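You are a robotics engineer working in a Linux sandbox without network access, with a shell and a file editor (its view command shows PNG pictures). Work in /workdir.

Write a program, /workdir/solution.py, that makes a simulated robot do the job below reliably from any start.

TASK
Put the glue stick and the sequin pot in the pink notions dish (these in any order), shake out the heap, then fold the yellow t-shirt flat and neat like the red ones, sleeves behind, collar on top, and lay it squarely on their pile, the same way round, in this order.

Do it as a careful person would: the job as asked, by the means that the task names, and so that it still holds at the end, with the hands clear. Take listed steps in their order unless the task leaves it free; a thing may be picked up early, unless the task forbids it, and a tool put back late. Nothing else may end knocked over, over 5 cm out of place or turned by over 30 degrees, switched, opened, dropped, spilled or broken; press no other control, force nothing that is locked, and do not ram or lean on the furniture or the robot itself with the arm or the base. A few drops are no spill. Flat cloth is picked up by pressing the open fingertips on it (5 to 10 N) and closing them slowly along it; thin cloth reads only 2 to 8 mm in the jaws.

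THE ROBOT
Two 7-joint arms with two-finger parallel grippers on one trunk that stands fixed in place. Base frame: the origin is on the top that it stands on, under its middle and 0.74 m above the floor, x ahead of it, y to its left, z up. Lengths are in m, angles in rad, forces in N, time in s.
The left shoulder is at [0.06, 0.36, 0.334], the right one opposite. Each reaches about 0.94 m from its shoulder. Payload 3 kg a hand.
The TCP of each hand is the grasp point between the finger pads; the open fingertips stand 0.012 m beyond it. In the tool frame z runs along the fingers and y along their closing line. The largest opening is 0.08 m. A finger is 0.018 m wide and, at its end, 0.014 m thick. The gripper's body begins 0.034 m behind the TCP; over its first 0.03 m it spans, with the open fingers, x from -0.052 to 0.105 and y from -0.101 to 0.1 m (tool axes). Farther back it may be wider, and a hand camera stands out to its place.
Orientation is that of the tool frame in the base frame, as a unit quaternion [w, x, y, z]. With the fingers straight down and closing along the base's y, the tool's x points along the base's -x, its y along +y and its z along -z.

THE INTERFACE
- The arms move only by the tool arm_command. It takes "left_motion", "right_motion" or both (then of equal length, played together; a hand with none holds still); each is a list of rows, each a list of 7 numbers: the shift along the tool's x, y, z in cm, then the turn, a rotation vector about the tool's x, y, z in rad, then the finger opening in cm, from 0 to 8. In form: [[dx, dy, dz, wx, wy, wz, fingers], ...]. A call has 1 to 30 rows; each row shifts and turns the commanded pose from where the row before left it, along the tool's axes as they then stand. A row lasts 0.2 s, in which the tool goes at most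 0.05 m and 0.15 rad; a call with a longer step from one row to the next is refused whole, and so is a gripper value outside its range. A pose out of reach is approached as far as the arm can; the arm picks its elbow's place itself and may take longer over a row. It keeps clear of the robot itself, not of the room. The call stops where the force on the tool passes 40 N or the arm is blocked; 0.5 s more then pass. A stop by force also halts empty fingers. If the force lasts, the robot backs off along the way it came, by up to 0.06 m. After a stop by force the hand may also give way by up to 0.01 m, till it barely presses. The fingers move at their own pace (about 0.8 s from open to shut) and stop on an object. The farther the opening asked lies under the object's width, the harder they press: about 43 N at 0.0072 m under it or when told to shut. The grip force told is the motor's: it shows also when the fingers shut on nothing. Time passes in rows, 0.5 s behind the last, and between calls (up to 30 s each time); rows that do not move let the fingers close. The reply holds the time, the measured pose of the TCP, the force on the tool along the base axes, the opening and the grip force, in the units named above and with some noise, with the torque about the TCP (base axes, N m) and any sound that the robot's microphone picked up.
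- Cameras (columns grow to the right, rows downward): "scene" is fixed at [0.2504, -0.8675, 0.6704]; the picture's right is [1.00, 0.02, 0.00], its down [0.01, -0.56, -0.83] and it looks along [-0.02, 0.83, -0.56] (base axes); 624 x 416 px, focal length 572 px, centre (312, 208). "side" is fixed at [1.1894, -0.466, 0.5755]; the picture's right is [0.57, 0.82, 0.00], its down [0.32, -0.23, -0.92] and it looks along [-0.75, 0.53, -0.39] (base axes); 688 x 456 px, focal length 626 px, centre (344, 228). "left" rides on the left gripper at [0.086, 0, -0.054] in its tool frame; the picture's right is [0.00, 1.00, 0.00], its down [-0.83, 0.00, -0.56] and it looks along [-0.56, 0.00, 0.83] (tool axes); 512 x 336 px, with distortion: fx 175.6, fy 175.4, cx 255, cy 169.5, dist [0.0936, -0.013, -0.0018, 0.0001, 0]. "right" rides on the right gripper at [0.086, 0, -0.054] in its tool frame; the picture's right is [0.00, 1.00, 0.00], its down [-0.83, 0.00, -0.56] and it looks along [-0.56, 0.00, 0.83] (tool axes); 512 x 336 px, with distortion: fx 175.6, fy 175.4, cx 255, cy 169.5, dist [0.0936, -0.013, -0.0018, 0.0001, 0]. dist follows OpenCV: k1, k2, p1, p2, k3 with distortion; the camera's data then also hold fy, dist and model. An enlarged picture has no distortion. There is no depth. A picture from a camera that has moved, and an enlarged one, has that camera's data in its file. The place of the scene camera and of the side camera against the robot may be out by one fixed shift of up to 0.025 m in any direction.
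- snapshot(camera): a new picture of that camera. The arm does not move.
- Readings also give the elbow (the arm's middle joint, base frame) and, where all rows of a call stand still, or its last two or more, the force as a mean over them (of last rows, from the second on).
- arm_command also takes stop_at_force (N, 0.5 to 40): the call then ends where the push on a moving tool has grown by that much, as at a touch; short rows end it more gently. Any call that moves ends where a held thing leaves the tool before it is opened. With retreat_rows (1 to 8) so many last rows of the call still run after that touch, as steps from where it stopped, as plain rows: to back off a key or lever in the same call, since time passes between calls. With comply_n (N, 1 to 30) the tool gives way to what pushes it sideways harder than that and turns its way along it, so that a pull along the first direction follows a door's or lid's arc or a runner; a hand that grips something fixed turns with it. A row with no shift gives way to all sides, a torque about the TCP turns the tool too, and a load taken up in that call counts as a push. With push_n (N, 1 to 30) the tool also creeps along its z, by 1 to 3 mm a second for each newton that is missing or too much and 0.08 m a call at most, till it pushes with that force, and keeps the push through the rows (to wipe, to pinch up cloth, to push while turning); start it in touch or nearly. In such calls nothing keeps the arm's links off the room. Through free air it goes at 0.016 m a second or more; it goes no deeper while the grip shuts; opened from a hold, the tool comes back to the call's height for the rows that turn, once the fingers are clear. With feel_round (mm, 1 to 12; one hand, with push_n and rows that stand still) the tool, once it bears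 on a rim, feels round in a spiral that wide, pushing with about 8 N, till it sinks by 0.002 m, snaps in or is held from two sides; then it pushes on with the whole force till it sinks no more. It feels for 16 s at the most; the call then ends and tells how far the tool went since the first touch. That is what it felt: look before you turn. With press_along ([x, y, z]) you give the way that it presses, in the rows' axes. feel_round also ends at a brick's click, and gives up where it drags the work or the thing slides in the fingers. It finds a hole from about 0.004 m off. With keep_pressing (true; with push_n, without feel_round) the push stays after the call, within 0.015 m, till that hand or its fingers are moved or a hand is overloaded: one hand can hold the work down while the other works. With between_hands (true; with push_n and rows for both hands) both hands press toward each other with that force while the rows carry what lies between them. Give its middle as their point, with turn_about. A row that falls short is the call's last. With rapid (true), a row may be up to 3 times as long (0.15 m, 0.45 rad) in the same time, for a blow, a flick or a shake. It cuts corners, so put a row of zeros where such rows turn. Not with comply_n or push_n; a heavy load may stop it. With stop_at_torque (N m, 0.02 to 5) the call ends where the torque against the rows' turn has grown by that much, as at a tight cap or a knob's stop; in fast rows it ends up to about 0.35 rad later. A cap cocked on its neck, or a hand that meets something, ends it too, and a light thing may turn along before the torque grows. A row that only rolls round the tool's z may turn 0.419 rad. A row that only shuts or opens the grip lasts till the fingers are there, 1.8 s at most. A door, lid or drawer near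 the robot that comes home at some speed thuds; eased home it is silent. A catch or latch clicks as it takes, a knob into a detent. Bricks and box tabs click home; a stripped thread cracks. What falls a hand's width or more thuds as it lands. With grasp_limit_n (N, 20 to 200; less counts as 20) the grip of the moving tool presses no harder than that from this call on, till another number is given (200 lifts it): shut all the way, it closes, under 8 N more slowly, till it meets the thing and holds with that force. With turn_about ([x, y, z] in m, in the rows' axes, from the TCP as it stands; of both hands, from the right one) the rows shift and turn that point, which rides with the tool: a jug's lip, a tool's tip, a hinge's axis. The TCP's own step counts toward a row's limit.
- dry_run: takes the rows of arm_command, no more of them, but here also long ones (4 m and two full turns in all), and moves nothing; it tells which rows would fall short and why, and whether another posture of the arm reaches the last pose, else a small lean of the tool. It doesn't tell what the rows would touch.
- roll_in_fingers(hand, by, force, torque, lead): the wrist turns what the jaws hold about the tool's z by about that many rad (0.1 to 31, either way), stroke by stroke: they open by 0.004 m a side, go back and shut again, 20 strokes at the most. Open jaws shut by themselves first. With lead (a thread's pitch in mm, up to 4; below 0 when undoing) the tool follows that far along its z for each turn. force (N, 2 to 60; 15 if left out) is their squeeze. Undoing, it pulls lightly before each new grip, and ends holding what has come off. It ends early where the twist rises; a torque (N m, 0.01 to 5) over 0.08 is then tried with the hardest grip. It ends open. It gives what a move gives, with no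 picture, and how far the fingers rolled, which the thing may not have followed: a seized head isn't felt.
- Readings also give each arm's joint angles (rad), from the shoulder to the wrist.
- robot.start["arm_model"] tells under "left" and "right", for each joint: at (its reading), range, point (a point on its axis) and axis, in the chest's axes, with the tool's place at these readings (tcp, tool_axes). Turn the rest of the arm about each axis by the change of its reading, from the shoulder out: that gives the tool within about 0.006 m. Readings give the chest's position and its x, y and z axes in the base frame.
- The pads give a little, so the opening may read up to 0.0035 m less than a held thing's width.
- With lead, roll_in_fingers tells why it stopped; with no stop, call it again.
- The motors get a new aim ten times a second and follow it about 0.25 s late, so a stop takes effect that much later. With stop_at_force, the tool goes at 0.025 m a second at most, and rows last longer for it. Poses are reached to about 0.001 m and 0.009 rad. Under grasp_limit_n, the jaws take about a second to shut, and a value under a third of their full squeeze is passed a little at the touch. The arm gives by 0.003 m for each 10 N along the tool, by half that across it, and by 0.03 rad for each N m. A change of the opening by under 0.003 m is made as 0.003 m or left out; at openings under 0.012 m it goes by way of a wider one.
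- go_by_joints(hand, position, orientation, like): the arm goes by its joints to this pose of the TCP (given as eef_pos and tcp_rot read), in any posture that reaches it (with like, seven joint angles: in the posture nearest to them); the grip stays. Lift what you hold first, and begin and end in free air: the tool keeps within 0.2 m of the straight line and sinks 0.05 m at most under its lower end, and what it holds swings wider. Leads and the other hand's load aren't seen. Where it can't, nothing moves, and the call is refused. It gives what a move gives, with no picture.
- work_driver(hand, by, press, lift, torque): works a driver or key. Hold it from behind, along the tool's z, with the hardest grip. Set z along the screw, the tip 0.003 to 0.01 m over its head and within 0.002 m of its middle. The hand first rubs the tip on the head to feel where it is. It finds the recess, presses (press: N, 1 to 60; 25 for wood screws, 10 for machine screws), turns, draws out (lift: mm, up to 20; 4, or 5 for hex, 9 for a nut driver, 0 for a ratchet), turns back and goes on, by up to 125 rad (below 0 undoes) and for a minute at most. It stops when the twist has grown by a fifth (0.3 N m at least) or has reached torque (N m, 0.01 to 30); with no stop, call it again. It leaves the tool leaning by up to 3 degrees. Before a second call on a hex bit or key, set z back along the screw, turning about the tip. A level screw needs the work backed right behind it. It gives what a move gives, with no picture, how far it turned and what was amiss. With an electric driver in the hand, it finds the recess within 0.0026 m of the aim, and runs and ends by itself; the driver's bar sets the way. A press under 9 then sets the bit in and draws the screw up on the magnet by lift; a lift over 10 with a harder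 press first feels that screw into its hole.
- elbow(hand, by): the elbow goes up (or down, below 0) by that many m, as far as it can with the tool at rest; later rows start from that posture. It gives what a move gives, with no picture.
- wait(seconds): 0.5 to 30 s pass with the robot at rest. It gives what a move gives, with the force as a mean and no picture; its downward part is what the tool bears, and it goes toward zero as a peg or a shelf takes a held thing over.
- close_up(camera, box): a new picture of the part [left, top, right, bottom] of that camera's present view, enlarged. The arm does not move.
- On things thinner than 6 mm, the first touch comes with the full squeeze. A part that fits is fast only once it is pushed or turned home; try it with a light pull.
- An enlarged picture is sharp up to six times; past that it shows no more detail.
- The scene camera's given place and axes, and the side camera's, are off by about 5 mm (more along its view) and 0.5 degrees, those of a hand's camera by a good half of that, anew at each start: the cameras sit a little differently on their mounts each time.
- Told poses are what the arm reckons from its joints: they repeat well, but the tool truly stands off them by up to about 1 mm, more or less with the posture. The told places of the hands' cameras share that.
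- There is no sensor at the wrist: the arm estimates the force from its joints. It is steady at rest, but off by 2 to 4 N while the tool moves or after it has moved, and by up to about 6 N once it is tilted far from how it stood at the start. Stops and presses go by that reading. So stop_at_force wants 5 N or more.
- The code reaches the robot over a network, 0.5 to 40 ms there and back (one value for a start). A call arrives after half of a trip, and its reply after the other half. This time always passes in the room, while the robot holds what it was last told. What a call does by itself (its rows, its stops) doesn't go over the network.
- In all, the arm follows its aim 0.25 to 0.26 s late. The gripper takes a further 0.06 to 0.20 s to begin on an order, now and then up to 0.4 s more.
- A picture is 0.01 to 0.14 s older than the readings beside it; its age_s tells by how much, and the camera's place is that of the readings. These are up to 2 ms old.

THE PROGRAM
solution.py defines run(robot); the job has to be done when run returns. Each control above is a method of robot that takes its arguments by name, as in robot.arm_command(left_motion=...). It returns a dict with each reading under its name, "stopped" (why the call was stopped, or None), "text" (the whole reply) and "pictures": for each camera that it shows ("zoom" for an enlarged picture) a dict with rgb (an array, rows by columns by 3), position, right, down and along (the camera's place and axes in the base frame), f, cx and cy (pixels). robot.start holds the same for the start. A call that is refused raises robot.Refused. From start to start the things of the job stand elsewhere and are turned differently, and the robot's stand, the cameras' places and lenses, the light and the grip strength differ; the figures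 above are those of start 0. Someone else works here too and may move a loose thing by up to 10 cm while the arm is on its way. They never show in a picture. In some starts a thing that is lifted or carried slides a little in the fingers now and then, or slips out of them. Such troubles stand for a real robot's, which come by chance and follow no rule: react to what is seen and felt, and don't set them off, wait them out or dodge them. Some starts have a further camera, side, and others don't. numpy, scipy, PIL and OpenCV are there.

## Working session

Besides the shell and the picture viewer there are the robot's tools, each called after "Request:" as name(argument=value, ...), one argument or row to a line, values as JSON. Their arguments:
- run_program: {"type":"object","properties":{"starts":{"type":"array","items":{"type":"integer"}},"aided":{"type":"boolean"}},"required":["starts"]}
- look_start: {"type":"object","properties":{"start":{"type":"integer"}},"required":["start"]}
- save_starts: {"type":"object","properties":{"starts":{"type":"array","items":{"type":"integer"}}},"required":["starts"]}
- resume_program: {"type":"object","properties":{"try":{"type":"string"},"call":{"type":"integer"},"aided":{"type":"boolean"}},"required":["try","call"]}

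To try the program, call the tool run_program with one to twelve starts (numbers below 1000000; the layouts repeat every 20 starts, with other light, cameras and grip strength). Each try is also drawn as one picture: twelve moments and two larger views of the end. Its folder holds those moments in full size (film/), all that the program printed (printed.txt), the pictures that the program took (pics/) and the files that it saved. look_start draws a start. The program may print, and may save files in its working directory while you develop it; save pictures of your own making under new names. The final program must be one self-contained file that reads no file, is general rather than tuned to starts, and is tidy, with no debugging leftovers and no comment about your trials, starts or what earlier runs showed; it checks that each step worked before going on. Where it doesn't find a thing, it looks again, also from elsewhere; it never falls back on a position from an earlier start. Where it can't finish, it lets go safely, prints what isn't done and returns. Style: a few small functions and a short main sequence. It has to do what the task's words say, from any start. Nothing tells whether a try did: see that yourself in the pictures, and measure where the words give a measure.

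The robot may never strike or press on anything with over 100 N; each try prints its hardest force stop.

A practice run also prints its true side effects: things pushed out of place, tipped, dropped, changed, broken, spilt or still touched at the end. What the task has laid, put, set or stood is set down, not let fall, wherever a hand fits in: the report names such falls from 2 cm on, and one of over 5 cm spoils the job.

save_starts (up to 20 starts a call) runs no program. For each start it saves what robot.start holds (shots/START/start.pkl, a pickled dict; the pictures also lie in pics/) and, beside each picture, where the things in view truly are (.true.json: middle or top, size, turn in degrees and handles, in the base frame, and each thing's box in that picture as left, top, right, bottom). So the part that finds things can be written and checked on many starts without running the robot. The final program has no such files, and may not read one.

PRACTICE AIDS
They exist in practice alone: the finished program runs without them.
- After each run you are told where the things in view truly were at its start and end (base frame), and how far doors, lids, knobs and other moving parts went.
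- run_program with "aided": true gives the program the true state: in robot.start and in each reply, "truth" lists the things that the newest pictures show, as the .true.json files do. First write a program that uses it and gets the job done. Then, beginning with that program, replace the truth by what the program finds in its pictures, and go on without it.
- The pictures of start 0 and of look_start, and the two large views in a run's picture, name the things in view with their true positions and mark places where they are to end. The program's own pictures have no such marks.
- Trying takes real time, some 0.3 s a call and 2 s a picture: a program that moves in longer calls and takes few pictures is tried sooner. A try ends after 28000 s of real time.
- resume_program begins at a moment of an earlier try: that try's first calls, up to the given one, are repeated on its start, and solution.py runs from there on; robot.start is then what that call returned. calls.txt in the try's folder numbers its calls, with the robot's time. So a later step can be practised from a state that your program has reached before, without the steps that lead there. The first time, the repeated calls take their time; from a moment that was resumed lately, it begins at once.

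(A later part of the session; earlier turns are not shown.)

```bash
cd /workdir && cat dev/main.py
```

```text
"""Puts the sequin pot and the glue stick in the dish, shakes out the t-shirt, folds it and lays it on the pile.

The shirt is spread face down with its collar away from the robot and its sides are folded in. Both hands then
lift it by the shoulders and lay it on the pile, hem half first and chest on top.
"""
from collections import namedtuple

import cv2
import numpy as np
from scipy.spatial.transform import Rotation as Rot

LEFT, RIGHT = HANDS = ("left", "right")
SIDE = {LEFT: 1, RIGHT: -1}
SHOULDER = {LEFT: np.array([0.06, 0.36]), RIGHT: np.array([0.06, -0.36])}
SHOULDER_Z = 0.334
HAND_LENGTH, WRIST_OFFSET = 0.2104, 0.088
DOWN = Rot.from_quat([0, 1, 0, 0])
LEANS = np.array(sorted(np.arange(-0.9, 1.3, 0.005), key=abs))
TOUCH_Z = 0.0175
PARK = np.array([0.36, -0.5, 0.42])
SURVEY = np.array([(0.4, -0.05), (0.6, 0.4), (0.3, 0.3)])

MAT_RGB = np.array([98, 130, 109])
COLOURS = {  # hue from and to in degrees, least saturation
    "green": (90, 178, 0.12), "yellow": (31, 60, 0.45), "orange": (10, 28, 0.5), "red": (-12.5, 8, 0.33),
    "pink": (-35, -12.5, 0.35), "purple": (-105, -62, 0.25)}

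Notion = namedtuple("Notion", "name colour width height grip_z seat")
POT = Notion("sequin pot", "orange", 0.042, 0.030, 0.018, -0.026)
GLUE = Notion("glue stick", "purple", 0.025, 0.072, 0.052, 0.030)
DISH_FLOOR, DISH_RIM = 0.004, 0.028
PILE_TOP, PILE_HALF = 0.042, np.array([0.095, 0.115])
MOST_LIFTS = 8
INSET, DEPTH, OPENING = 0.022, 0.028, 6
SHIRT_OUTLINE = [(0.05, 0), (0.16, 0), (0.19, 0.1), (0.05, 0.2), (0.21, 0.25), (0.245, 0.32), (0.06, 0.43)]
SHIRT_LENGTH, HEM_HALF, FOLD_HALF, HOLD_HALF = 0.42, 0.157, 0.095, 0.066


class Unfinished(Exception):
    """A step could not be done."""


# ---------------------------------------------------------------- geometry

def vec(*parts):
    return np.hstack(parts).astype(float)


def unit(v):
    return np.asarray(v, float) / max(np.linalg.norm(v), 1e-9)


def dist(a, b):
    return np.linalg.norm(np.subtract(a, b), axis=-1)


def normal(d):
    return vec(-d[1], d[0])


def angle(d):
    return float(np.arctan2(d[1], d[0]))


def heading(a):
    return vec(np.cos(a), np.sin(a))


def near_angle(a, to, period=2 * np.pi):
    return to + (a - to + period / 2) % period - period / 2


def farthest(points, direction):
    """The middle of the points that lie farthest in a direction."""
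    reach = points @ unit(direction)
    tip = points[np.argmax(reach)]
    return points[(reach > reach.max() - 0.003) & (dist(points, tip) < 0.02)].mean(0)


class Frame:
    """Axes on the table: `up` runs along a thing, `left` across it."""

    def __init__(self, origin, up):
        self.origin, self.up = np.asarray(origin, float), unit(up)
        self.left = normal(self.up)

    def at(self, left, up):
        return self.origin + left * self.left + up * self.up

    def local(self, points):
        return (points - self.origin) @ self.left, (points - self.origin) @ self.up


def box_around(points):
    """The frame of the least rectangle round the points, `up` along its length, and its width and length."""
    centre, size, turn = cv2.minAreaRect((points * 1000).astype(np.float32))
    up = heading(np.radians(turn + (90 if size[1] > size[0] else 0)))
    return Frame(np.array(centre) / 1000, up), min(size) / 1000, max(size) / 1000


def depth_inside(corners, points):
    """How far points lie inside a convex polygon whose corners run anticlockwise; below 0 is outside."""
    inward = [normal(unit(b - a)) for a, b in zip(corners, np.roll(corners, -1, 0))]
    return np.min([(points - a) @ n for a, n in zip(corners, inward)], axis=0)


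def hull(points):
    return cv2.convexHull(points.astype(np.float32))[:, 0].astype(float)


# ---------------------------------------------------------------- arm poses
# A pose is a place, a yaw and a tilt: the way that the fingers lean from straight down, times the angle.

def azimuth(hand, p):
    return angle(p[:2] - SHOULDER[hand])


def in_reach(hand, p, tilts):
    """For each tilt, whether the wrist stays well within the arm's range."""
    lean = np.linalg.norm(tilts, axis=1, keepdims=True)
    along = np.c_[tilts * np.sinc(lean / np.pi), -np.cos(lean)]
    back = vec(SHOULDER[hand], SHOULDER_Z) - p + HAND_LENGTH * along
    axial = (back * along).sum(1)
    span = np.hypot(np.linalg.norm(np.cross(back, along), axis=1) - WRIST_OFFSET, axial)
    return (span > 0.245) & (span < 0.703) & (np.linalg.norm(back[:, :2], axis=1) > 0.19)


def least_lean(hand, p, way):
    fits = in_reach(hand, p, np.outer(LEANS, way))
    return float(LEANS[np.argmax(fits)]) if fits.any() else None


def tilt_at(hand, p):
    """The least tilt toward or away from the shoulder with which the hand gets to p."""
    outward = heading(azimuth(hand, p))
    lean = least_lean(hand, p, outward)
    if lean is None:
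        lean = 1.17 + p[2] - SHOULDER_Z if dist(p[:2], SHOULDER[hand]) > 0.4 else LEANS.min()
    return outward * lean


def tool_rotation(yaw, tilt):
    return Rot.from_rotvec([tilt[1], -tilt[0], 0]) * Rot.from_euler("z", yaw) * DOWN


def usable_yaw(hand, p, yaw):
    return near_angle(yaw, azimuth(hand, p) - 0.8 * SIDE[hand])


def grasp_pose(hand, p, yaw, either_way=True):
    """The yaw nearest to the given one, and a tilt about the closing line only, that reach p; or None."""
    for turn in sorted(np.arange(-1.5, 1.6, 0.15) if either_way else np.arange(-0.6, 0.7, 0.15), key=abs):
        way = heading(yaw + turn)
        lean = least_lean(hand, p, way)
        if lean is None:
            continue
        if not either_way:
            if -0.8 < lean < 0.5:
                return usable_yaw(hand, p, yaw + turn), way * lean
        elif abs(lean) < 0.45:
            return near_angle(yaw + turn, azimuth(hand, p) - 0.4 * SIDE[hand], np.pi), way * lean
        elif abs(lean) < 0.95 and abs(way @ heading(azimuth(hand, p))) > 0.93:
            return usable_yaw(hand, p, angle(-way * lean)), way * lean  # the camera on the upper side
    return None


def pair(centre, across, half, z, splay=0.0):
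    """Way points for two hands on either side of a centre, cameras outward and wrists leaning apart."""
    points = {}
    for hand in HANDS:
        p, inward = vec(centre + across * half * SIDE[hand], z), -across * SIDE[hand]
        tilt = tilt_at(hand, p)
        if splay:
            tilt = tilt + inward * max(0, splay - tilt @ inward)
        points[hand] = (p, usable_yaw(hand, p, angle(inward)), tilt)
    return points


def together(*steps):
    return {hand: [step[hand] for step in steps] for hand in steps[0]}


def leg_rows(start, goal, step, turn):
    """Rows of one straight leg for each hand, none longer than step or turning farther than turn."""
    def sample(hand, shares):
        states = start[hand] + np.outer(shares, goal[hand] - start[hand])
        turns = Rot.concatenate([tool_rotation(s[3], tilt_at(hand, s[:3]) + s[4:]) for s in states])
        back = turns[:-1].inv()
        return np.c_[100 * back.apply(np.diff(states[:, :3], axis=0)), (back * turns[1:]).as_rotvec()]

    def load(rows):
        return np.maximum(np.linalg.norm(rows[:, :3], axis=1) / (100 * step), np.linalg.norm(rows[:, 3:], axis=1) / turn)

    shares = np.linspace(0, 1, 25)
    total = np.r_[0, np.cumsum(np.max([load(sample(hand, shares)) for hand in start], axis=0) + 1e-6)]
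    for count in range(int(np.ceil(total[-1])), 200):
        rows = {hand: sample(hand, np.interp(np.linspace(0, total[-1], count + 1), total, shares)) for hand in start}
        if all(load(r).max() < 1.03 for r in rows.values()):
            return {hand: r.tolist() for hand, r in rows.items()}
    raise Unfinished("a move is out of reach")


# ---------------------------------------------------------------- pictures

class View:
    """A hand camera's picture, white-balanced and redrawn as if the camera had looked straight down."""
    SIZE, SCALE = 720, 260

    def __init__(self, picture, gains):
        self.foot, self.height = np.array(picture["position"][:2]), picture["position"][2]
        slopes = (np.indices((self.SIZE, self.SIZE)).transpose(1, 2, 0) - self.SIZE / 2) / self.SCALE
        rays = np.dstack([slopes, -np.ones(slopes.shape[:2])])
        depth = np.maximum(rays @ picture["along"], 1e-3)
        x, y = rays @ picture["right"] / depth, rays @ picture["down"] / depth
        k1, k2, p1, p2, k3 = picture.get("dist", np.zeros(5))
        r2 = np.minimum(x * x + y * y, 4)
        swell = 1 + k1 * r2 + k2 * r2 ** 2 + k3 * r2 ** 3
        u = (x * swell + 2 * p1 * x * y + p2 * (r2 + 2 * x * x)) * picture["f"] + picture["cx"]
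        v = (y * swell + p1 * (r2 + 2 * y * y) + 2 * p2 * x * y) * picture.get("fy", picture["f"]) + picture["cy"]
        rgb = (picture["rgb"] * gains / 255).astype(np.float32)
        self.rgb = cv2.remap(rgb, np.where(r2 < 4, u, -9).astype(np.float32), v.astype(np.float32), cv2.INTER_LINEAR)
        self.hsv = cv2.cvtColor(cv2.GaussianBlur(self.rgb, (0, 0), 0.9), cv2.COLOR_RGB2HSV)

    def cell(self, z):
        return (self.height - z) / self.SCALE

    def blobs(self, colour, z, least, join=0.0, thin=0.003):
        """The filled patches of a colour with at least that area, largest first, as points at height z."""
        low, high, saturation = COLOURS[colour]
        hue = (self.hsv[..., 0] + 180) % 360 - 180
        mask = ((hue > low) & (hue < high) & (self.hsv[..., 1] > saturation) & (self.hsv[..., 2] > 0.1)).astype(np.uint8)
        for operation, size in ((cv2.MORPH_OPEN, thin), (cv2.MORPH_CLOSE, join)):
            width = int(size / self.cell(z) / 2) * 2 + 1
            mask = cv2.morphologyEx(mask, operation, cv2.getStructuringElement(cv2.MORPH_ELLIPSE, (width, width)))
        found = []
        for outline in cv2.findContours(mask, cv2.RETR_EXTERNAL, cv2.CHAIN_APPROX_SIMPLE)[0]:
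            if cv2.contourArea(outline) * self.cell(z) ** 2 > least:
                patch = cv2.drawContours(np.zeros_like(mask), [outline], 0, 1, -1)
                found.append(self.foot + (np.argwhere(patch) - self.SIZE / 2) * self.cell(z))
        return sorted(found, key=len, reverse=True)

    def white(self, points, z):
        """Those of the points that show white."""
        rows, columns = np.round((points - self.foot) / self.cell(z) + self.SIZE / 2).astype(int).T
        return points[(self.hsv[rows, columns, 1] < 0.25) & (self.hsv[rows, columns, 2] > 0.5)]


def white_balance(rgb):
    """Gains that give the cutting mat its own colour."""
    hue, saturation, _ = cv2.split(cv2.cvtColor(np.ascontiguousarray(rgb), cv2.COLOR_RGB2HSV))
    mat = (hue > 38) & (hue < 95) & (saturation > 25)
    return MAT_RGB / np.median(rgb[mat], axis=0) if mat.mean() > 0.05 else np.ones(3)


# ---------------------------------------------------------------- the robot

class Bot:
    """Moves the hands along way points and takes pictures with the left hand's camera."""

    def __init__(self, robot):
        self.robot, self.now = robot, robot.start
        self.opening = {hand: 8.0 for hand in HANDS}
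        self.gains = None

    def place(self, hand):
        return np.array(self.now[hand + "_eef_pos"])

    def gap(self, hand):
        return self.now[hand + "_finger_gap"]

    def holds_cloth(self, hands):
        return all(self.gap(hand) > 0.0007 for hand in hands)

    def yaw_and_tilt(self, hand):
        rotation = Rot.from_quat(np.roll(self.now[hand + "_tcp_rot"], -1))
        along = rotation.apply([0, 0, 1])
        tilt = unit(along[:2]) * np.arccos(np.clip(-along[2], -1, 1))
        yaw = -(tool_rotation(0, tilt).inv() * rotation).as_rotvec()[2]
        return usable_yaw(hand, self.place(hand), yaw), tilt

    def send(self, rows, **options):
        for first in range(0, len(next(iter(rows.values()))), 30):
            motions = {hand + "_motion": r[first:first + 30] for hand, r in rows.items()}
            self.now = self.robot.arm_command(**motions, **options)
            if self.now["stopped"]:
                return False
        return True

    def move(self, ways, step=0.048, rest=0, opening=None, **options):
        """Runs through each hand's list of (place, yaw, tilt). A yaw left out stays; a tilt left out is the least."""
        state, rows = {}, {hand: [] for hand in ways}
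        for hand in ways:
            yaw, tilt = self.yaw_and_tilt(hand)
            state[hand] = vec(self.place(hand), yaw, tilt - tilt_at(hand, self.place(hand)))
            self.opening[hand] = self.opening[hand] if opening is None else float(opening)
        for k in range(max(map(len, ways.values()))):
            goal = dict(state)
            for hand in (hand for hand in ways if k < len(ways[hand])):
                p, yaw, tilt = (*ways[hand][k], None, None)[:3]
                goal[hand] = vec(p, state[hand][3] if yaw is None else yaw, (0, 0) if tilt is None else tilt - tilt_at(hand, p))
            for hand, shifts in leg_rows(state, goal, step, 0.43 if options.get("rapid") else 0.145).items():
                rows[hand] += shifts
            state = goal
        return self.send({hand: [row + [self.opening[hand]] for row in rows[hand] + [[0] * 6] * rest] for hand in ways}, **options)

    def shift(self, hands, *offsets, **options):
        """Moves hands by offsets from where they are, turned as they are."""
        return self.move({h: [(self.place(h) + o, *self.yaw_and_tilt(h)) for o in offsets] for h in hands}, **options)

    def grip(self, hands, opening, **options):
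        self.opening.update({hand: float(opening) for hand in hands})
        self.send({hand: [[0] * 6 + [float(opening)]] for hand in hands}, **options)

    def let_go(self, hands, opening, brush=(0, 0)):
        """Opens the fingers and rises; a brush sideways on the way lays down what stood between them."""
        self.grip(hands, opening)
        self.shift(hands, vec(brush, 0.002), vec(brush, 0.09))

    def raised(self, hand, z):
        p = self.place(hand)
        return (vec(p[:2], max(p[2], z)), *self.yaw_and_tilt(hand))

    def travel(self, hand, p, yaw, tilt, opening=8):
        """Takes an empty hand through free air to a pose, and undoes any sideways drift of its elbow."""
        self.move({hand: [self.raised(hand, 0.16), (p, yaw, tilt)]}, opening=opening)
        joints = list(self.now[hand + "_joint angles"])
        if dist(self.place(hand), p) > 0.05 or (p[2] > 0.4 and abs(joints[2]) > 0.45):
            joints[0], joints[2], joints[4] = -SIDE[hand] * azimuth(hand, p), 0, 0
            orientation = np.roll(tool_rotation(yaw, tilt).as_quat(), 1)
            try:
                self.now = self.robot.go_by_joints(hand=hand, position=list(p), orientation=list(orientation), like=joints)
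            except self.robot.Refused:
                pass

    def park_right(self):
        if dist(self.place(RIGHT), PARK) > 0.05:
            self.travel(RIGHT, PARK, 0.3, vec(0, 0))

    def snap(self):
        picture = self.robot.snapshot(camera=LEFT)["pictures"][LEFT]
        if self.gains is None:
            self.gains = white_balance(picture["rgb"])
< truncated lines 343-524 >
...axLoc(cv2.matchTemplate(mask, shape, cv2.TM_CCORR))
        if score > best[0]:
            best = score, Frame(frame.at((col + 38.5 - size / 2) * cell, (row + 8 - size / 2) * cell), frame.up)
    if best[0] < 0.88:
        return None
    frame, heights = best[1], np.arange(0.05, 0.21, 0.02)
    slope, offset = np.polyfit(heights, edges(frame, points, heights).mean(0), 1)
    frame = Frame(frame.at(offset, 0), frame.up + slope * frame.left)
    hem = edges(Frame(frame.origin, -frame.left), points, np.arange(-0.12, 0.13, 0.02))[0]
    frame = Frame(frame.at(0, np.median(hem)), frame.up)
    sides = np.abs(edges(frame, points, np.arange(0.03, 0.19, 0.02)))
    return frame if np.all(np.abs(sides - HEM_HALF) < 0.016) and np.all(np.abs(hem - np.median(hem)) < 0.022) else None


def sleeve_tip(shirt, points, side):
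    return farthest(points[shirt.local(points)[1] > 0.2], side * shirt.left + 0.3 * shirt.up)


def lies_flat(shirt, points):
    """Whether the body is open to its full width and length and both sleeves show."""
    right, left = edges(shirt, points, np.arange(0.04, 0.22, 0.02))
    across, up = shirt.local(points)
    return bool(np.all(np.abs(left - right - 2 * HEM_HALF) < 0.022) and abs(up[np.abs(across) < 0.08].max() - 0.435) < 0.025
                and min(across.max(), -across.min()) > 0.172)


# ---------------------------------------------------------------- shaking out and spreading

def choose_site(mat, pile):
    """Where the shirt is best spread: on the mat, off the pile and within reach of both hands."""
    hems = np.mgrid[0.2:0.55:0.01, 0.25:0.55:0.01].reshape(2, -1).T
    best = (np.inf, None)
    for turn in np.radians(np.arange(-40, 31, 5)):
        axes = Frame((0, 0), heading(turn))
        outline = [hems + axes.at(s * l, h) for s in (1, -1) for l, h in SHIRT_OUTLINE]
        on_mat = np.min([depth_inside(mat, p) for p in outline], axis=0)
        off_pile = np.min([(np.abs(pile.local(p)).T - PILE_HALF).max(1) for p in outline], axis=0)
        def away(hand, left, up):
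            return dist(hems + axes.at(left, up), SHOULDER[hand])

        wants = [(30, 0.0 - on_mat), (1, 0.04 - on_mat), (30, 0.015 - off_pile), (1, 0.06 - off_pile),
                 (1, away(RIGHT, -HOLD_HALF, 0.4) - 0.77), (1, away(LEFT, 0.24, 0.33) - 0.76),
                 (3, away(RIGHT, -HEM_HALF, 0) - 0.72), (3, 0.27 - away(LEFT, -HEM_HALF, 0)),
                 (1, 0.3 - away(LEFT, 0.03, 0.03))]
        cost = sum(weight * np.maximum(lack, 0) ** 2 for weight, lack in wants) + 0.002 * (turn + 0.25) ** 2
        if cost.min() < best[0]:
            best = cost.min(), Frame(hems[np.argmin(cost)], axes.up)
    return best[1]


def pinch(bot, poses, opening, floor=0.0):
    """Presses the open fingertips on the cloth and shuts them. poses: for each hand (spot, yaw, tilt)."""
    ways = {}
    for hand, (spot, yaw, tilt) in poses.items():
        lean = np.linalg.norm(tilt)
        touch = floor + TOUCH_Z + 0.008 * np.sin(lean) - 0.012 * (1 - np.cos(lean))
        apart = heading(yaw) * -0.04 * (len(poses) > 1)
        ways[hand] = [(vec(spot + apart, touch + 0.12), yaw, tilt)] + [(vec(spot, touch + up), yaw, tilt) for up in (0.035, 0.008, 0)]
    if bot.move(ways, opening=opening) and all(dist(bot.place(hand), ways[hand][-1][0]) < 0.015 for hand in poses):
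        for _ in range(2):
            press = {hand: float(np.clip((7 - bot.now[hand + "_wrist_force"][2]) * 0.04, -0.3, 0.18)) for hand in poses}
            if max(map(abs, press.values())) < 0.09:
                break
            bot.send({hand: [[0, 0, press[hand], 0, 0, 0, opening]] for hand in poses})
        bot.grip(poses, 0, grasp_limit_n=200)
        if bot.holds_cloth(poses):
            return True
    bot.shift(poses, vec(0, 0, 0.004))
    bot.let_go(poses, opening)
    return False


def pinch_left(bot, spot, closing, opening, floor=0.0):
    pose = grasp_pose(LEFT, vec(spot, floor + TOUCH_Z), angle(normal(closing)))
    return pose is not None and pinch(bot, {LEFT: (spot, *pose)}, opening, floor)


def two_hand_poses(spots, splay=0.0):
    """Pinch poses for both hands, closing across the line between them; None if one is out of reach."""
    across, poses = unit(spots[LEFT] - spots[RIGHT]), {}
    for hand, spot in spots.items():
        pose = grasp_pose(hand, vec(spot, TOUCH_Z), angle(-across * SIDE[hand]), either_way=False)
        if pose is None:
            return None
        yaw, tilt = pose
        if splay and np.linalg.norm(tilt) < splay:
            tilt = heading(yaw) * splay
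        poses[hand] = (spot, yaw, tilt)
    return poses


def shake(bot, hands):
    up, down = vec(0, 0, 0.02), vec(0, 0, -0.1)
    ways = {hand: [(bot.place(hand) + offset,) for offset in (down, down, up, up) * 2] for hand in hands}
    bot.move(ways, step=0.14, rest=2, rapid=True)


def inside_tip(points, tip, depth):
    """A spot to pinch inside a tip of the cloth, and the way from the tip into the cloth."""
    inward = unit(points[dist(points, tip) < 0.05].mean(0) - tip)
    return tip + depth * inward, inward


def hang_by_one(bot, site, spot, inward):
    """Lifts the shirt by one spot, shakes it and trails it out across the site."""
    if not pinch_left(bot, spot, normal(inward), 4):
        return False
    middle = site.at(0, 0.22)
    bot.move({LEFT: [(vec(spot, 0.1), None, bot.yaw_and_tilt(LEFT)[1]), (vec(middle, 0.58), azimuth(LEFT, middle) - 0.6)]})
    shake(bot, [LEFT])
    bot.move({LEFT: [(vec(site.at(left, 0.22), z),) for left, z in ((-0.2, 0.54), (0.25, 0.06), (0.29, 0.022))]}, step=0.045)
    held = bot.holds_cloth([LEFT])
    bot.let_go([LEFT], 5)
    return held


def hang_by_two(bot, site, spots, drop, opening):
    """Lifts the shirt by two spots, draws it taut, shakes it and trails it toward the robot; it hangs `drop` deep."""
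    poses = two_hand_poses(spots)
    if poses is None or not pinch(bot, poses, opening):
        return False
    half, middle = dist(*spots.values()) / 2, site.at(0.02, 0.24)
    lift = {hand: (vec(spot, 0.1), yaw, tilt) for hand, (spot, yaw, tilt) in poses.items()}
    bot.move(together(lift, pair(middle, site.left, max(half - 0.01, 0.14), drop + 0.1)))
    if drop < SHIRT_LENGTH:
        taut = not bot.move(together(pair(middle, site.left, 0.27, drop + 0.1)), stop_at_force=6)
        half = dist(bot.place(LEFT), bot.place(RIGHT)) / 2 - 0.012 * taut
        bot.move(together(pair(middle, site.left, half, drop + 0.1)))
        shake(bot, HANDS)
    aside = max(0, half - 0.175)
    path = [(0.45, drop + 0.04), (0.45, drop), (0.5 - drop, 0.05), (0.435 - drop, 0.02)]
    bot.move(together(*[pair(site.at(aside, up), site.left, half + 0.002, z) for up, z in path]), step=0.035)
    held = bot.holds_cloth(HANDS)
    bot.let_go(HANDS, 2.5, -0.025 * site.up)
    return held


def hem_spots(site, shirt, points):
    """Pinch spots in the hem's corners, for each hand the one on its side."""
    spots = {}
    for hand in HANDS:
        outward = shirt.left * np.sign(shirt.left @ site.left) * SIDE[hand]
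        corner = farthest(points[shirt.local(points)[1] < 0.15], outward - shirt.up)
        spots[hand] = corner + 0.006 * shirt.up - 0.013 * outward
    return spots


def widest_tips(site, points, after_pair):
    """The next two tips to hang it by: its two ends, or what trails farthest and the held end farther from that."""
    near = points[site.local(points)[1] < 0.17] if after_pair else []
    ends = [farthest(near if len(near) else points, side * site.left) for side in (1, -1)]
    if after_pair:
        trailing = farthest(points, site.up)
        ends[int(dist(ends[0], trailing) > dist(ends[1], trailing))] = trailing
    return dict(zip(HANDS, ends))


def next_hold(site, cloth, shirt, last):
    """How to lift the shirt next, by its hem, by two tips or by one, and where.

    The left hand has to get the wearer's left side. A print that shows while the collar is far tells that it has not.
    """
    points = cloth.points
    collar_far = shirt.up @ site.up > 0 if shirt else last == "two"
    if cloth.print_area > 0.0006 and collar_far:
        return "one", {LEFT: farthest(points, -site.left)}
    if shirt:
        return "hem", hem_spots(site, shirt, points)
    if last in ("one", "two"):
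        tips = widest_tips(site, points, last == "two")
        if dist(*tips.values()) > 0.36 and two_hand_poses(tips):
            return "two", tips
    usable = points[np.abs(dist(points, SHOULDER[LEFT]) - 0.53) < 0.3]
    return "one", {LEFT: farthest(usable, -site.left) if last == "one" else usable[np.argmax(dist(usable, points.mean(0)))]}


def spread(bot, site, pile):
    """Shakes the shirt out till it lies flat and face down on the site; gives its frame and its points."""
    last, misses = None, 0
    for _ in range(MOST_LIFTS):
        cloth = find_shirt(bot, pile, site.at(0, 0.22))
        shirt = find_hem(cloth.points)
        if shirt and last == "hem" and cloth.print_area < 0.0006 and lies_flat(shirt, cloth.points):
            return shirt, cloth.points
        hold, tips = next_hold(site, cloth, shirt if misses < 2 else None, last if misses < 2 else None)
        inside = {hand: inside_tip(cloth.points, tip, 0.022 + 0.012 * misses) for hand, tip in tips.items()}
        if hold == "one":
            done = hang_by_one(bot, site, *inside[LEFT])
        elif hold == "two":
            done = hang_by_two(bot, site, {hand: inside[hand][0] for hand in HANDS}, 0.33, 4)
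        else:
            done = hang_by_two(bot, site, tips, SHIRT_LENGTH, 3)
        last, misses = (hold, 0) if done else (last, misses + 1)
    raise Unfinished("the t-shirt could not be spread flat")


# ---------------------------------------------------------------- folding

def fold_over(bot, spot, goal, inward, height):
    """Pinches an edge, turns it over in a low arc and lays it at the goal."""
    if not pinch_left(bot, spot, inward, 3):
        return False
    way = []
    for share in np.linspace(0, 1, 7)[1:]:
        p = vec(spot + (goal - spot) * (1 - np.cos(np.pi * share)) / 2, 0.014 * (1 + share) + height * np.sin(np.pi * share))
        way.append((p, None, tilt_at(LEFT, p) - 0.3 * share * inward))
    bot.move({LEFT: way}, step=0.035)
    bot.grip([LEFT], 2)
    bot.shift([LEFT], vec(0.015 * inward, 0.02), vec(0.015 * inward, 0.1))
    return True


def fold_side(bot, pile, shirt, points, side):
    """Folds one side of the shirt on its back, first at the hem and then at the sleeve; gives the shirt's points."""
    inward, middle = -side * shirt.left, shirt.at(0, 0.22)
    tip_left, tip_up = shirt.local(sleeve_tip(shirt, points, side))
    for _ in range(3):
        left, up = shirt.local(points)
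        k = np.argmax(np.where(up < 0.12, side * left - 0.6 * np.abs(up - 0.025), -1))
        goal = shirt.at(side * (2 * FOLD_HALF + 0.014) - left[k], up[k])
        folded = fold_over(bot, points[k] + 0.008 * inward, goal, inward, 0.045)
        points = find_shirt(bot, pile, middle).points
        if folded:
            break
    for _ in range(3):
        spot = sleeve_tip(shirt, points, side) + 0.01 * inward - 0.012 * shirt.up
        goal = shirt.at(side * (2 * FOLD_HALF + 0.006) - tip_left, np.clip(tip_up, 0.32, 0.36))
        folded = fold_over(bot, spot, goal, inward, 0.07)
        points = find_shirt(bot, pile, middle).points
        if folded:
            break
    return points


def is_strip(shirt, points):
    """Whether both sides are folded in along straight lines, as wide apart as the pile is wide."""
    right, left = edges(shirt, points, np.arange(0.03, 0.38, 0.02))
    width = left - right
    return bool(np.all(width < 0.215) and np.all(width[:8] > 0.135) and np.all(width[8:] > 0.16))


def shoulder_spots(shirt, points):
    """Spots just inside the strip's upper corners, low enough for the pinch to take the folded sleeves too."""
    right, left = np.nanmean(edges(shirt, points, [0.35, 0.365, 0.38]), axis=1)
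    across, up = shirt.local(points)
    places = {LEFT: left - INSET, RIGHT: right + INSET}
    return {hand: shirt.at(at, up[np.abs(across - at) < 0.006].max() - DEPTH) for hand, at in places.items()}


def take_by_shoulders(bot, pile, shirt, points):
    """Pinches both shoulders; a strip beyond the right hand's reach is first drawn toward it."""
    for _ in range(5):
        spots = shoulder_spots(shirt, points)
        poses = two_hand_poses(spots, splay=0.2)
        if poses and pinch(bot, poses, OPENING, 0.001):
            return True
        if poses is None:
            edge = shirt.at(edges(shirt, points, [0.35])[0, 0] + 0.01, 0.35)
            pull = dist(spots[RIGHT], SHOULDER[RIGHT]) - 0.79
            if pinch_left(bot, edge, shirt.left, 4, 0.002):
                bot.shift([LEFT], vec(0, 0, 0.012), vec(-shirt.left * np.clip(1.2 * pull, 0.03, 0.1), 0.012), step=0.02)
                bot.let_go([LEFT], 4)
        points = find_shirt(bot, pile, shirt.at(0, 0.22)).points
        box = box_around(points)[0]
        up = box.up * np.sign(box.up @ shirt.up)
        shirt = Frame(box.origin + up * ((points - box.origin) @ up).min(), up)
    return False


def lay_on_pile(bot, shirt, pile):
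    """Lifts the strip, lays its hem half on the pile and turns the chest half over on it."""
    half = dist(bot.place(LEFT), bot.place(RIGHT)) / 2 + 0.002
    start = (bot.place(LEFT) + bot.place(RIGHT))[:2] / 2
    lift = [pair(start - back * shirt.up, shirt.left, half, z, 0.2) for back, z in ((0.03, 0.12), (0.14, 0.3), (0.2, 0.51))]
    bot.move(together(*lift, pair(pile.at(0, 0.092), -pile.left, half, PILE_TOP + 0.47, 0.2)), step=0.035, rest=5)
    if not bot.holds_cloth(HANDS):
        return False
    path = [(0.092, 0.44), (0.012, 0.39), (-0.148, 0.22), (-0.058, 0.18), (0.022, 0.11), (0.067, 0.045)]
    bot.move(together(*[pair(pile.at(0, up), -pile.left, half, PILE_TOP + z, 0.2) for up, z in path]), step=0.03)
    bot.let_go(HANDS, OPENING - 1)
    bot.move(together(pair(pile.at(0, -0.03), -pile.left, half + 0.06, 0.3, 0.1)))
    return True


def fold_onto_pile(bot, mat):
    pile = find_from_above(bot, see_pile, "pile of red t-shirts")
    site = choose_site(mat, pile)
    for _ in range(1):
        shirt, points = spread(bot, site, pile)
        for side in (-1, 1):
            points = fold_side(bot, pile, shirt, points, side)
        if not is_strip(shirt, points):
            continue
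        pile = find_from_above(bot, see_pile, "pile of red t-shirts", pile.origin)
        if take_by_shoulders(bot, pile, shirt, points) and lay_on_pile(bot, shirt, pile):
            bot.look(pile.origin, z=0.4, lead=0.066)
            return
    raise Unfinished("the t-shirt could not be folded neatly")


def run(robot):
    bot = Bot(robot)
    try:
        mat = find_mat(bot)
        for notion in (POT, GLUE):
            put_in_dish(bot, notion, mat)
        fold_onto_pile(bot, mat)
    except Unfinished as trouble:
        print("Not done:", trouble)
```

```bash
cd /workdir && sed -n 335,530p dev/main.py
```

```text
    def park_right(self):
        if dist(self.place(RIGHT), PARK) > 0.05:
            self.travel(RIGHT, PARK, 0.3, vec(0, 0))

    def snap(self):
        picture = self.robot.snapshot(camera=LEFT)["pictures"][LEFT]
        if self.gains is None:
            self.gains = white_balance(picture["rgb"])
        return View(picture, self.gains)

    def look(self, centre, z=0.47, lead=-0.035, opening=8):
        """A view from above the centre, or from as near to it as the left arm gets."""
        self.park_right()
        outward = heading(azimuth(LEFT, centre))
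        p, tilt = vec(SHOULDER[LEFT] + outward * max(dist(centre, SHOULDER[LEFT]) + lead, 0.3), z), -0.3 * outward
        while not in_reach(LEFT, p, tilt[None])[0] or dist(p[:2], SHOULDER[RIGHT]) < 0.29:
            p[:2] -= 0.01 * outward
        self.travel(LEFT, p, angle(outward), tilt, opening)
        return self.snap()

    def search(self, find, what, near=None, **options):
        """Looks near a place and then over the whole table till `find` makes something of a view."""
        stands = ([] if near is None else [(near, options)]) + [(centre, {"z": 0.5}) for centre in SURVEY]
        for centre, how in stands:
            found = find(self.look(centre, **how))
            if found is not None:
                return found
        raise Unfinished("the %s is not to be seen" % what)


# ---------------------------------------------------------------- the table and what stands on it

def find_mat(bot):
    """The corners of the cutting mat, as far as the hand sees it."""
    patches = [view.blobs("green", 0, 0.1, thin=0.012)[:1] for view in (bot.look(centre, z=0.5) for centre in SURVEY)]
    if not any(patches):
        raise Unfinished("the table is not to be seen")
    corners = hull(np.vstack(sum(patches, [])))
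    return cv2.approxPolyDP(corners.astype(np.float32), 0.008, True)[:, 0].astype(float)


def see_dish(view):
    """The dish's frame, with `left` pointing away from the right arm's foot."""
    for points in view.blobs("pink", DISH_RIM, 0.004, join=0.01):
        dish, width, length = box_around(points)
        if 0.105 < width < 0.14 and 0.135 < length < 0.17:
            return Frame(dish.origin, dish.up * np.sign(dish.left @ (dish.origin - SHOULDER[RIGHT])))
    return None


def see_pile(view):
    """The pile's frame, with `up` toward the collars: away from the print."""
    for points in view.blobs("red", PILE_TOP - 0.006, 0.012, join=0.01):
        pile, width, length = box_around(points)
        stars = [star.mean(0) for star in view.blobs("yellow", PILE_TOP, 0.0004)]
        stars = [star for star in stars if dist(star, pile.origin) < 0.09]
        if 0.17 < width < 0.225 and 0.21 < length < 0.265 and stars:
            return Frame(pile.origin, pile.up * np.sign(pile.up @ (pile.origin - stars[0])))
    return None


def find_from_above(bot, see, what, near=None):
    """Finds a thing with a frame and measures it again with the camera right above it."""
    frame = bot.search(see, what, near, z=0.36, lead=0.066)
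    if near is None or dist(frame.origin, near) > 0.03:
        frame = see(bot.look(frame.origin, z=0.36, lead=0.066)) or frame
    return frame


# ---------------------------------------------------------------- the notions

def see_notion(view, notion, mat):
    """The points that the thing covers at half its height."""
    for points in view.blobs(notion.colour, notion.height / 2, 0.00018, join=0.04 if notion is GLUE else 0.015, thin=0.005):
        _, width, length = box_around(points)
        if 0.6 * notion.width < width < 2 * notion.width and length < 0.14 and depth_inside(mat, points.mean(0)) > 0:
            return points
    return None


def locate(bot, notion, mat, near):
    """Where the thing is, seen from right above, and the way that it lies if it is not standing."""
    for _ in range(4):
        points = bot.search(lambda view: see_notion(view, notion, mat), notion.name, near, z=0.24, lead=0.066)
        box, width, length = box_around(points)
        settled, near = near is not None and dist(box.origin, near) < 0.015, box.origin
        if settled:
            break
    return box.origin, box.up if notion is GLUE and length > 0.058 and length > 2 * width else None


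def take(bot, notion, mat, spot, lying):
    """Grips and lifts the thing; gives the height of the grip, or None if it was not there to be had."""
    z = 0.016 if lying is not None else notion.grip_z
    pose = grasp_pose(LEFT, vec(spot, z), azimuth(LEFT, spot) if lying is None else angle(lying))
    if pose is None:
        pose = azimuth(LEFT, spot) - np.pi, tilt_at(LEFT, vec(spot, z))
    yaw, tilt = pose
    above = vec(spot, z) - 0.075 * tool_rotation(yaw, tilt).apply([0, 0, 1])
    bot.move({LEFT: [(above + vec(0, 0, 0.05), yaw, tilt), (above, yaw, tilt)]}, opening=7.5)
    points = see_notion(bot.snap(), notion, mat)
    if points is None or dist(box_around(points)[0].origin, spot) > 0.025:
        return None
    if bot.move({LEFT: [(vec(spot, z), yaw, tilt)]}, stop_at_force=12):
        bot.grip([LEFT], 0, grasp_limit_n=25)
    if not 0.6 * notion.width < bot.gap(LEFT) < notion.width + 0.008:
        bot.let_go([LEFT], 7.5)
        return None
    bot.move({LEFT: [(above, yaw, tilt)]})
    return z


def set_in_dish(bot, notion, dish, grip_z):
    """Carries the thing over the table to its seat in the dish and sets it down."""
    seat, yaw, z = dish.at(0.008, notion.seat), usable_yaw(LEFT, dish.origin, angle(-dish.left)), 0.135 + grip_z
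    inward = vec(SHOULDER[LEFT] + 0.5 * heading(azimuth(LEFT, bot.place(LEFT))), z)
    bot.move({LEFT: [bot.raised(LEFT, z), (inward,), (vec(seat, z), yaw)]})
    if bot.gap(LEFT) < 0.01:
        return
    now = see_dish(bot.snap())
    if now and dist(now.origin, dish.origin) > 0.015:
        seat, yaw = now.at(0.008, notion.seat), usable_yaw(LEFT, now.origin, angle(-now.left))
    bot.move({LEFT: [(vec(seat, z), yaw), (vec(seat, grip_z + 0.045),)]})
    bot.move({LEFT: [(vec(seat, grip_z + DISH_FLOOR + 0.001),)]}, stop_at_force=7)
    bot.let_go([LEFT], 100 * bot.gap(LEFT) + 1.0)


def put_in_dish(bot, notion, mat):
    dish, spot = find_from_above(bot, see_dish, "dish"), None
    for _ in range(7):
        spot, lying = locate(bot, notion, mat, spot)
        if dist(spot, dish.origin) < 0.2:
            dish = find_from_above(bot, see_dish, "dish", dish.origin)
            if np.all(np.abs(dish.local(spot)) < (0.048, 0.063)):
                return
        grip_z = take(bot, notion, mat, spot, lying)
        if grip_z is not None:
            set_in_dish(bot, notion, dish, grip_z)
            spot = dish.at(0.008, notion.seat)
    raise Unfinished("the %s could not be put in the dish" % notion.name)


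# ---------------------------------------------------------------- seeing the shirt

Cloth = namedtuple("Cloth", "points print_area")


def see_shirt(view, pile, z=0.005):
    """The points that the shirt covers, and how much of its print's white ground shows."""
    parts = view.blobs("yellow", z, 0.0012, thin=0.007)
    parts = [p for p in parts if len(p) * view.cell(z) ** 2 > 0.006 or dist(p.mean(0), pile.origin) > 0.13]
    if not parts or len(parts[0]) * view.cell(z) ** 2 < 0.008:
        return None
    points = np.vstack([p for p in parts if dist(p.mean(0), parts[0].mean(0)) < 0.3])
    return Cloth(points, len(view.white(points, z)) * view.cell(z) ** 2)


def find_shirt(bot, pile, near):
    """The shirt's points, from a view that shows all of it."""
    for _ in range(3):
        cloth = bot.search(lambda view: see_shirt(view, pile), "t-shirt", near)
        if dist(cloth.points, near).max() < 0.35:
            break
        near = box_around(cloth.points)[0].origin
    return cloth


def edges(frame, points, heights):
    """The right and left edge of the cloth at each height along the frame; nan where there is none."""
    left, up = frame.local(points)
    rows = [left[np.abs(up - h) < 0.004] for h in heights]
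    return np.array([(row.min(), row.max()) if len(row) else (np.nan, np.nan) for row in rows]).T


def find_hem(points):
    """The shirt's frame, from the middle of its hem toward the collar, if the lower body lies open; else None."""
    cell, size = 0.005, 170
    shape = np.full((50, 77), -1.0, np.float32)
    shape[:9, :], shape[:, :9], shape[:, -9:] = 0, 0, 0
    shape[9:, 9:-9] = 1 / (41 * 59)
    rim = np.ones(shape.shape, bool)
    rim[5:, 5:-5] = False
    shape[rim] = -1 / rim.sum()
    best = (0, None)
    for turn in np.radians(np.arange(0, 360, 3)):
        frame = Frame(points.mean(0), heading(turn))
        left, up = np.clip(np.array(frame.local(points)) / cell + size / 2, 0, size - 1).astype(int)
        mask = np.zeros((size, size), np.float32)
        mask[up, left] = 1
        _, score, _, (col, row) = cv2.minMaxLoc(cv2.matchTemplate(mask, shape, cv2.TM_CCORR))
        if score > best[0]:
            best = score, Frame(frame.at((col + 38.5 - size / 2) * cell, (row + 8 - size / 2) * cell), frame.up)
    if best[0] < 0.88:
        return None
    frame, heights = best[1], np.arange(0.05, 0.21, 0.02)
    slope, offset = np.polyfit(heights, edges(frame, points, heights).mean(0), 1)
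```

```bash
cd /workdir && cat dev/hooks.py; cat dev/tops.py dev/row.py dev/ed.py; cat dev/t3.py; python3 dev/row.py 300 'runs/022_start6[19]/end_*.png' 'runs/022_start2[179]/end_*.png' 'runs/022_start37/end_*.png' 'runs/022_start4[179]/end_*.png'
```

```text
# ======== development hooks
import sys, time, pickle, os
_n = [0]
class _Spy:
    def __init__(s, r):
        s.r = r; s.start = r.start; s.Refused = r.Refused; s.truth = None; s.n = 0
        if 'time' not in s.start: s.start = dict(r.wait(seconds=0.5))
    def __getattr__(s, name):
        def f(**kw):
            r = getattr(s.r, name)(**kw); s.n += 1
            if r.get('pictures'): s.truth = r.get('truth'); s.pic = list(r['pictures'].values())[0]
            if name in ('arm_command', 'go_by_joints'):
                hs = [h for h in HANDS if h + '_motion' in kw or kw.get('hand') == h]
                print('   #%d n%d t%.0f' % (s.n, len(kw.get(hs[0] + '_motion', [])), r['time']), *['%s %s g%.1f F%s q%s' % (h[0], np.round(r[h + '_eef_pos'], 3).tolist(), r[h + '_finger_gap'] * 1000, np.round(r[h + '_wrist_force']).astype(int).tolist(), np.round(r[h + '_joint angles'], 1).tolist()) for h in hs])
                for l in r['text'].split('\n'):
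                    if not l.startswith(('time', 'left_', 'right_', 'chest', 'left joints', 'right joints', 'stops so')): print('  ! #%d' % s.n, l[:170])
            return r
        return f
def _fmt(x):
    if isinstance(x, Frame): return 'F(%.3f,%.3f,%.0f)' % (*x.origin, np.degrees(angle(x.up)))
    if isinstance(x, np.ndarray): return str(np.round(x, 3).tolist()) if x.size < 20 else 'pts'
    if isinstance(x, dict): return '{' + ' '.join(_fmt(v) for v in x.values()) + '}'
    if isinstance(x, Notion): return x.name
    if isinstance(x, (tuple, list)): return '(' + ' '.join(map(_fmt, x)) + ')'
    if isinstance(x, (Bot, View)) or callable(x): return ''
    if isinstance(x, float): return '%.3f' % x
    return str(x)
def _trace(name, pre=False):
    f = globals()[name]
    def g(*a, **k):
        if pre: print('>', name, 'at #%d' % _spy.n, _fmt([x for x in a if not isinstance(x, Frame)]))
        r = f(*a, **k); print('<', name, _fmt(r)); return r
    globals()[name] = g
def _top(view, c, half=0.36, res=0.002, z=0.005):
    n = int(2 * half / res); X, Y = np.meshgrid(c[0] + half - res * np.arange(n), c[1] + half - res * np.arange(n), indexing='ij')
    r = ((X - view.foot[0]) / view.cell(z) + view.SIZE / 2).astype(np.float32); cc = ((Y - view.foot[1]) / view.cell(z) + view.SIZE / 2).astype(np.float32)
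    im = np.ascontiguousarray(np.clip(cv2.remap(view.rgb, cc, r, cv2.INTER_LINEAR) * 255, 0, 255).astype(np.uint8)[:, :, ::-1])
    return im, lambda p: (int((c[1] + half - p[1]) / res), int((c[0] + half - p[0]) / res))
_last = {}
def _hook():
    for n in ('put_in_dish', 'hang_by_one', 'hang_by_two', 'fold_over', 'take_by_shoulders', 'lay_on_pile'): _trace(n, True)
    for n in ('find_mat', 'find_from_above', 'locate', 'take', 'choose_site', 'find_hem', 'lies_flat', 'is_strip') + tuple(globals().get('_MORE', ())): _trace(n)
    see = see_shirt
    def see2(view, *a):
        r = see(view, *a)
        if r is not None:
            _n[0] += 1; im, px = _top(view, box_around(r.points)[0].origin, 0.32)
            y = [t for t in (_spy.truth or []) if t['name'].startswith('yellow')]
            if y:
                for k, q in enumerate(y[0]['own_corners'] + [y[0]['neck']]): cv2.putText(im, 'ABCDN'[k], px(q), 0, 0.5, (255, 0, 255), 1)
                cv2.putText(im, '%s top %s' % (y[0]['lies_open'], y[0]['top_z']), (5, im.shape[0] - 8), 0, 0.6, (255, 255, 255), 1)
            _last.update(im=im, px=px, name='top_%02d.png' % _n[0]); cv2.imwrite(_last['name'], im)
            pickle.dump((r.points.astype(np.float32), r.print_area, y), open('pts_%02d.pkl' % _n[0], 'wb'))
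            print('look %d at #%d print %.4f' % (_n[0], _spy.n, r.print_area))
        return r
    globals()['see_shirt'] = see2
    pin = pinch
    def pin2(bot, poses, *a, **k):
        r = pin(bot, poses, *a, **k); print('  pinch', r, [round(bot.gap(h) * 1000, 1) for h in poses])
        if _last:
            for h, p in poses.items(): cv2.circle(_last['im'], _last['px'](p[0]), 5, ((255, 255, 0) if h == LEFT else (0, 0, 255)), 2 if r else 1)
            cv2.imwrite(_last['name'], _last['im'])
        return r
    globals()['pinch'] = pin2
def _final(robot, tag='end', zs=(0, 0.1)):
    for cam in ('side', 'scene'):
        try:
            w = robot.snapshot(camera=cam)['pictures'][cam]; c = _last.get('pile')
            if c is None: return
            d = np.array([[*(c + heading(t) * 0.17), z] for t in np.arange(0, 6.3, 0.5) for z in zs]) - w['position']
            u = d @ w['right'] / (d @ w['along']) * w['f'] + w['cx']; v = d @ w['down'] / (d @ w['along']) * w['f'] + w['cy']; H, W = w['rgb'].shape[:2]
            p = robot.close_up(camera=cam, box=[int(max(0, u.min())), int(max(0, v.min())), int(min(W - 1, u.max())), int(min(H - 1, v.max()))])['pictures']['zoom']
            cv2.imwrite('%s_%s.png' % (tag, cam), p['rgb'][:, :, ::-1])
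        except Exception as e: print('no final', cam, e)
_run = globals().get('_experiment', run)
def run(robot):
    global _spy
    sys.stdout = open('log.txt', 'w', buffering=1); _spy = _Spy(robot); _hook()
    sp = see_pile
    def sp2(view):
        r = sp(view)
        if r: _last['pile'] = r.origin
        return r
    globals()['see_pile'] = sp2
    sn = Bot.snap
    def sn2(s): _last['view'] = sn(s); return _last['view']
    Bot.snap = sn2
    mv = Bot.move
    def mv2(s, ways, **k):
        r = mv(s, ways, **k)
        if k.get('rest') == 5: _final(_spy, 'hang', (0.05, 0.52))
        return r
    Bot.move = mv2
    _run(_spy)
    if 'pile' in _last:
        cv2.imwrite('end_a.png', _top(_last['view'], _last['pile'], 0.19, 0.0012, 0.06)[0]); _final(_spy)
    print('END', [t for t in (_spy.truth or []) if t['name'].startswith('yellow')])
import sys,glob,cv2,numpy as np
run=sys.argv[1]; H=int(sys.argv[2]); per=int(sys.argv[3]); sel=sys.argv[4:]
rows=[]
for d in sorted(glob.glob('/workdir/runs/%s_*'%run),key=lambda d:int(d.split('start')[1])):
    st=d.split('start')[1]
    if sel and st not in sel: continue
    fs=sorted(glob.glob(d+'/top_*.png'))+glob.glob(d+'/end_a.png')
    ims=[]
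    for f in fs:
        im=cv2.resize(cv2.imread(f),(H,H),interpolation=cv2.INTER_AREA); cv2.putText(im,st+':'+f[-6:-4],(2,11),0,0.4,(255,255,255),1); ims.append(im)
    while len(ims)%per: ims.append(np.zeros((H,H,3),np.uint8))
    rows+=[np.hstack(ims[i:i+per]) for i in range(0,len(ims),per)]
cv2.imwrite('/workdir/dev/out/s.png',np.vstack(rows))
import sys,cv2,glob,numpy as np
# usage: row.py height pattern...   one row per pattern
H=int(sys.argv[1]); rows=[]
for pat in sys.argv[2:]:
    ims=[]
    for f in sorted(glob.glob(pat)):
        im=cv2.imread(f); im=cv2.resize(im,(int(im.shape[1]*H/im.shape[0]),H),interpolation=cv2.INTER_AREA)
        t=f.replace('/workdir/','').replace('runs/','').replace('pics/','').replace('.png','').replace('start','s')
        cv2.putText(im,t,(3,12),0,0.4,(0,0,0),3); cv2.putText(im,t,(3,12),0,0.4,(255,255,255),1); ims.append(im)
    if ims: rows.append(np.hstack(ims))
W=max(r.shape[1] for r in rows)
cv2.imwrite('/workdir/dev/out/s.png',np.vstack([np.pad(r,((0,0),(0,W-r.shape[1]),(0,0))) for r in rows]))
s=open('/workdir/dev/main.py').read()
def rep(a,b):
    global s
    assert s.count(a)==1,(s.count(a),a)
    s=s.replace(a,b)
def between(a,b,new):
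    global s
    i=s.index(a); j=s.index(b,i) if b else len(s); s=s[:i]+new+s[j:]
def save(): open('/workdir/dev/main.py','w').write(s)
import sys; sys.path.insert(0,'/workdir/dev')
from main import *
import pickle,glob,re
np.set_printoptions(linewidth=200)
for d in sorted(glob.glob('runs/%s_*'%sys.argv[1])):
    if sys.argv[2:] and d.split('start')[1] not in sys.argv[2:]: continue
    L=open(d+'/log.txt').read()
    if 'lies_flat True' not in L: continue
    n=int(re.findall(r'look (\d+)',L[:L.index('lies_flat True')])[-1])
    P=[pickle.load(open(f,'rb')) for f in sorted(glob.glob(d+'/pts_*.pkl'))[n-1:]]
    sh=find_hem(P[0][0].astype(float)); print(d)
    for k,(p,a,y) in enumerate(P[:5]):
        r,l=edges(sh,p,[0.02,0.06,0.12,0.2,0.28,0.34,0.38])
        q=np.round(np.array(sh.local(np.array(y[0]['own_corners']+[y[0]['neck']])[:,:2])).T*1000).astype(int).tolist() if y else ''
        if k in (0,1,2,4): print(' ',k,np.nan_to_num(np.round(r*1000)).astype(int),np.nan_to_num(np.round(l*1000)).astype(int),str(q).replace(', ',','))
```

```bash
cd /workdir && python3 dev/row.py 300 'runs/022_start*/end_a.png' && python3 - <<'E'
import cv2,numpy as np
im=cv2.imread('dev/out/s.png'); n=im.shape[1]//300
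ims=[im[:,i*300:(i+1)*300] for i in range(n)]
while len(ims)%4: ims.append(np.zeros_like(ims[0]))
cv2.imwrite('dev/out/s.png',np.vstack([np.hstack(ims[i:i+4]) for i in range(0,len(ims),4)]))
E
```

```text
(no output)
```

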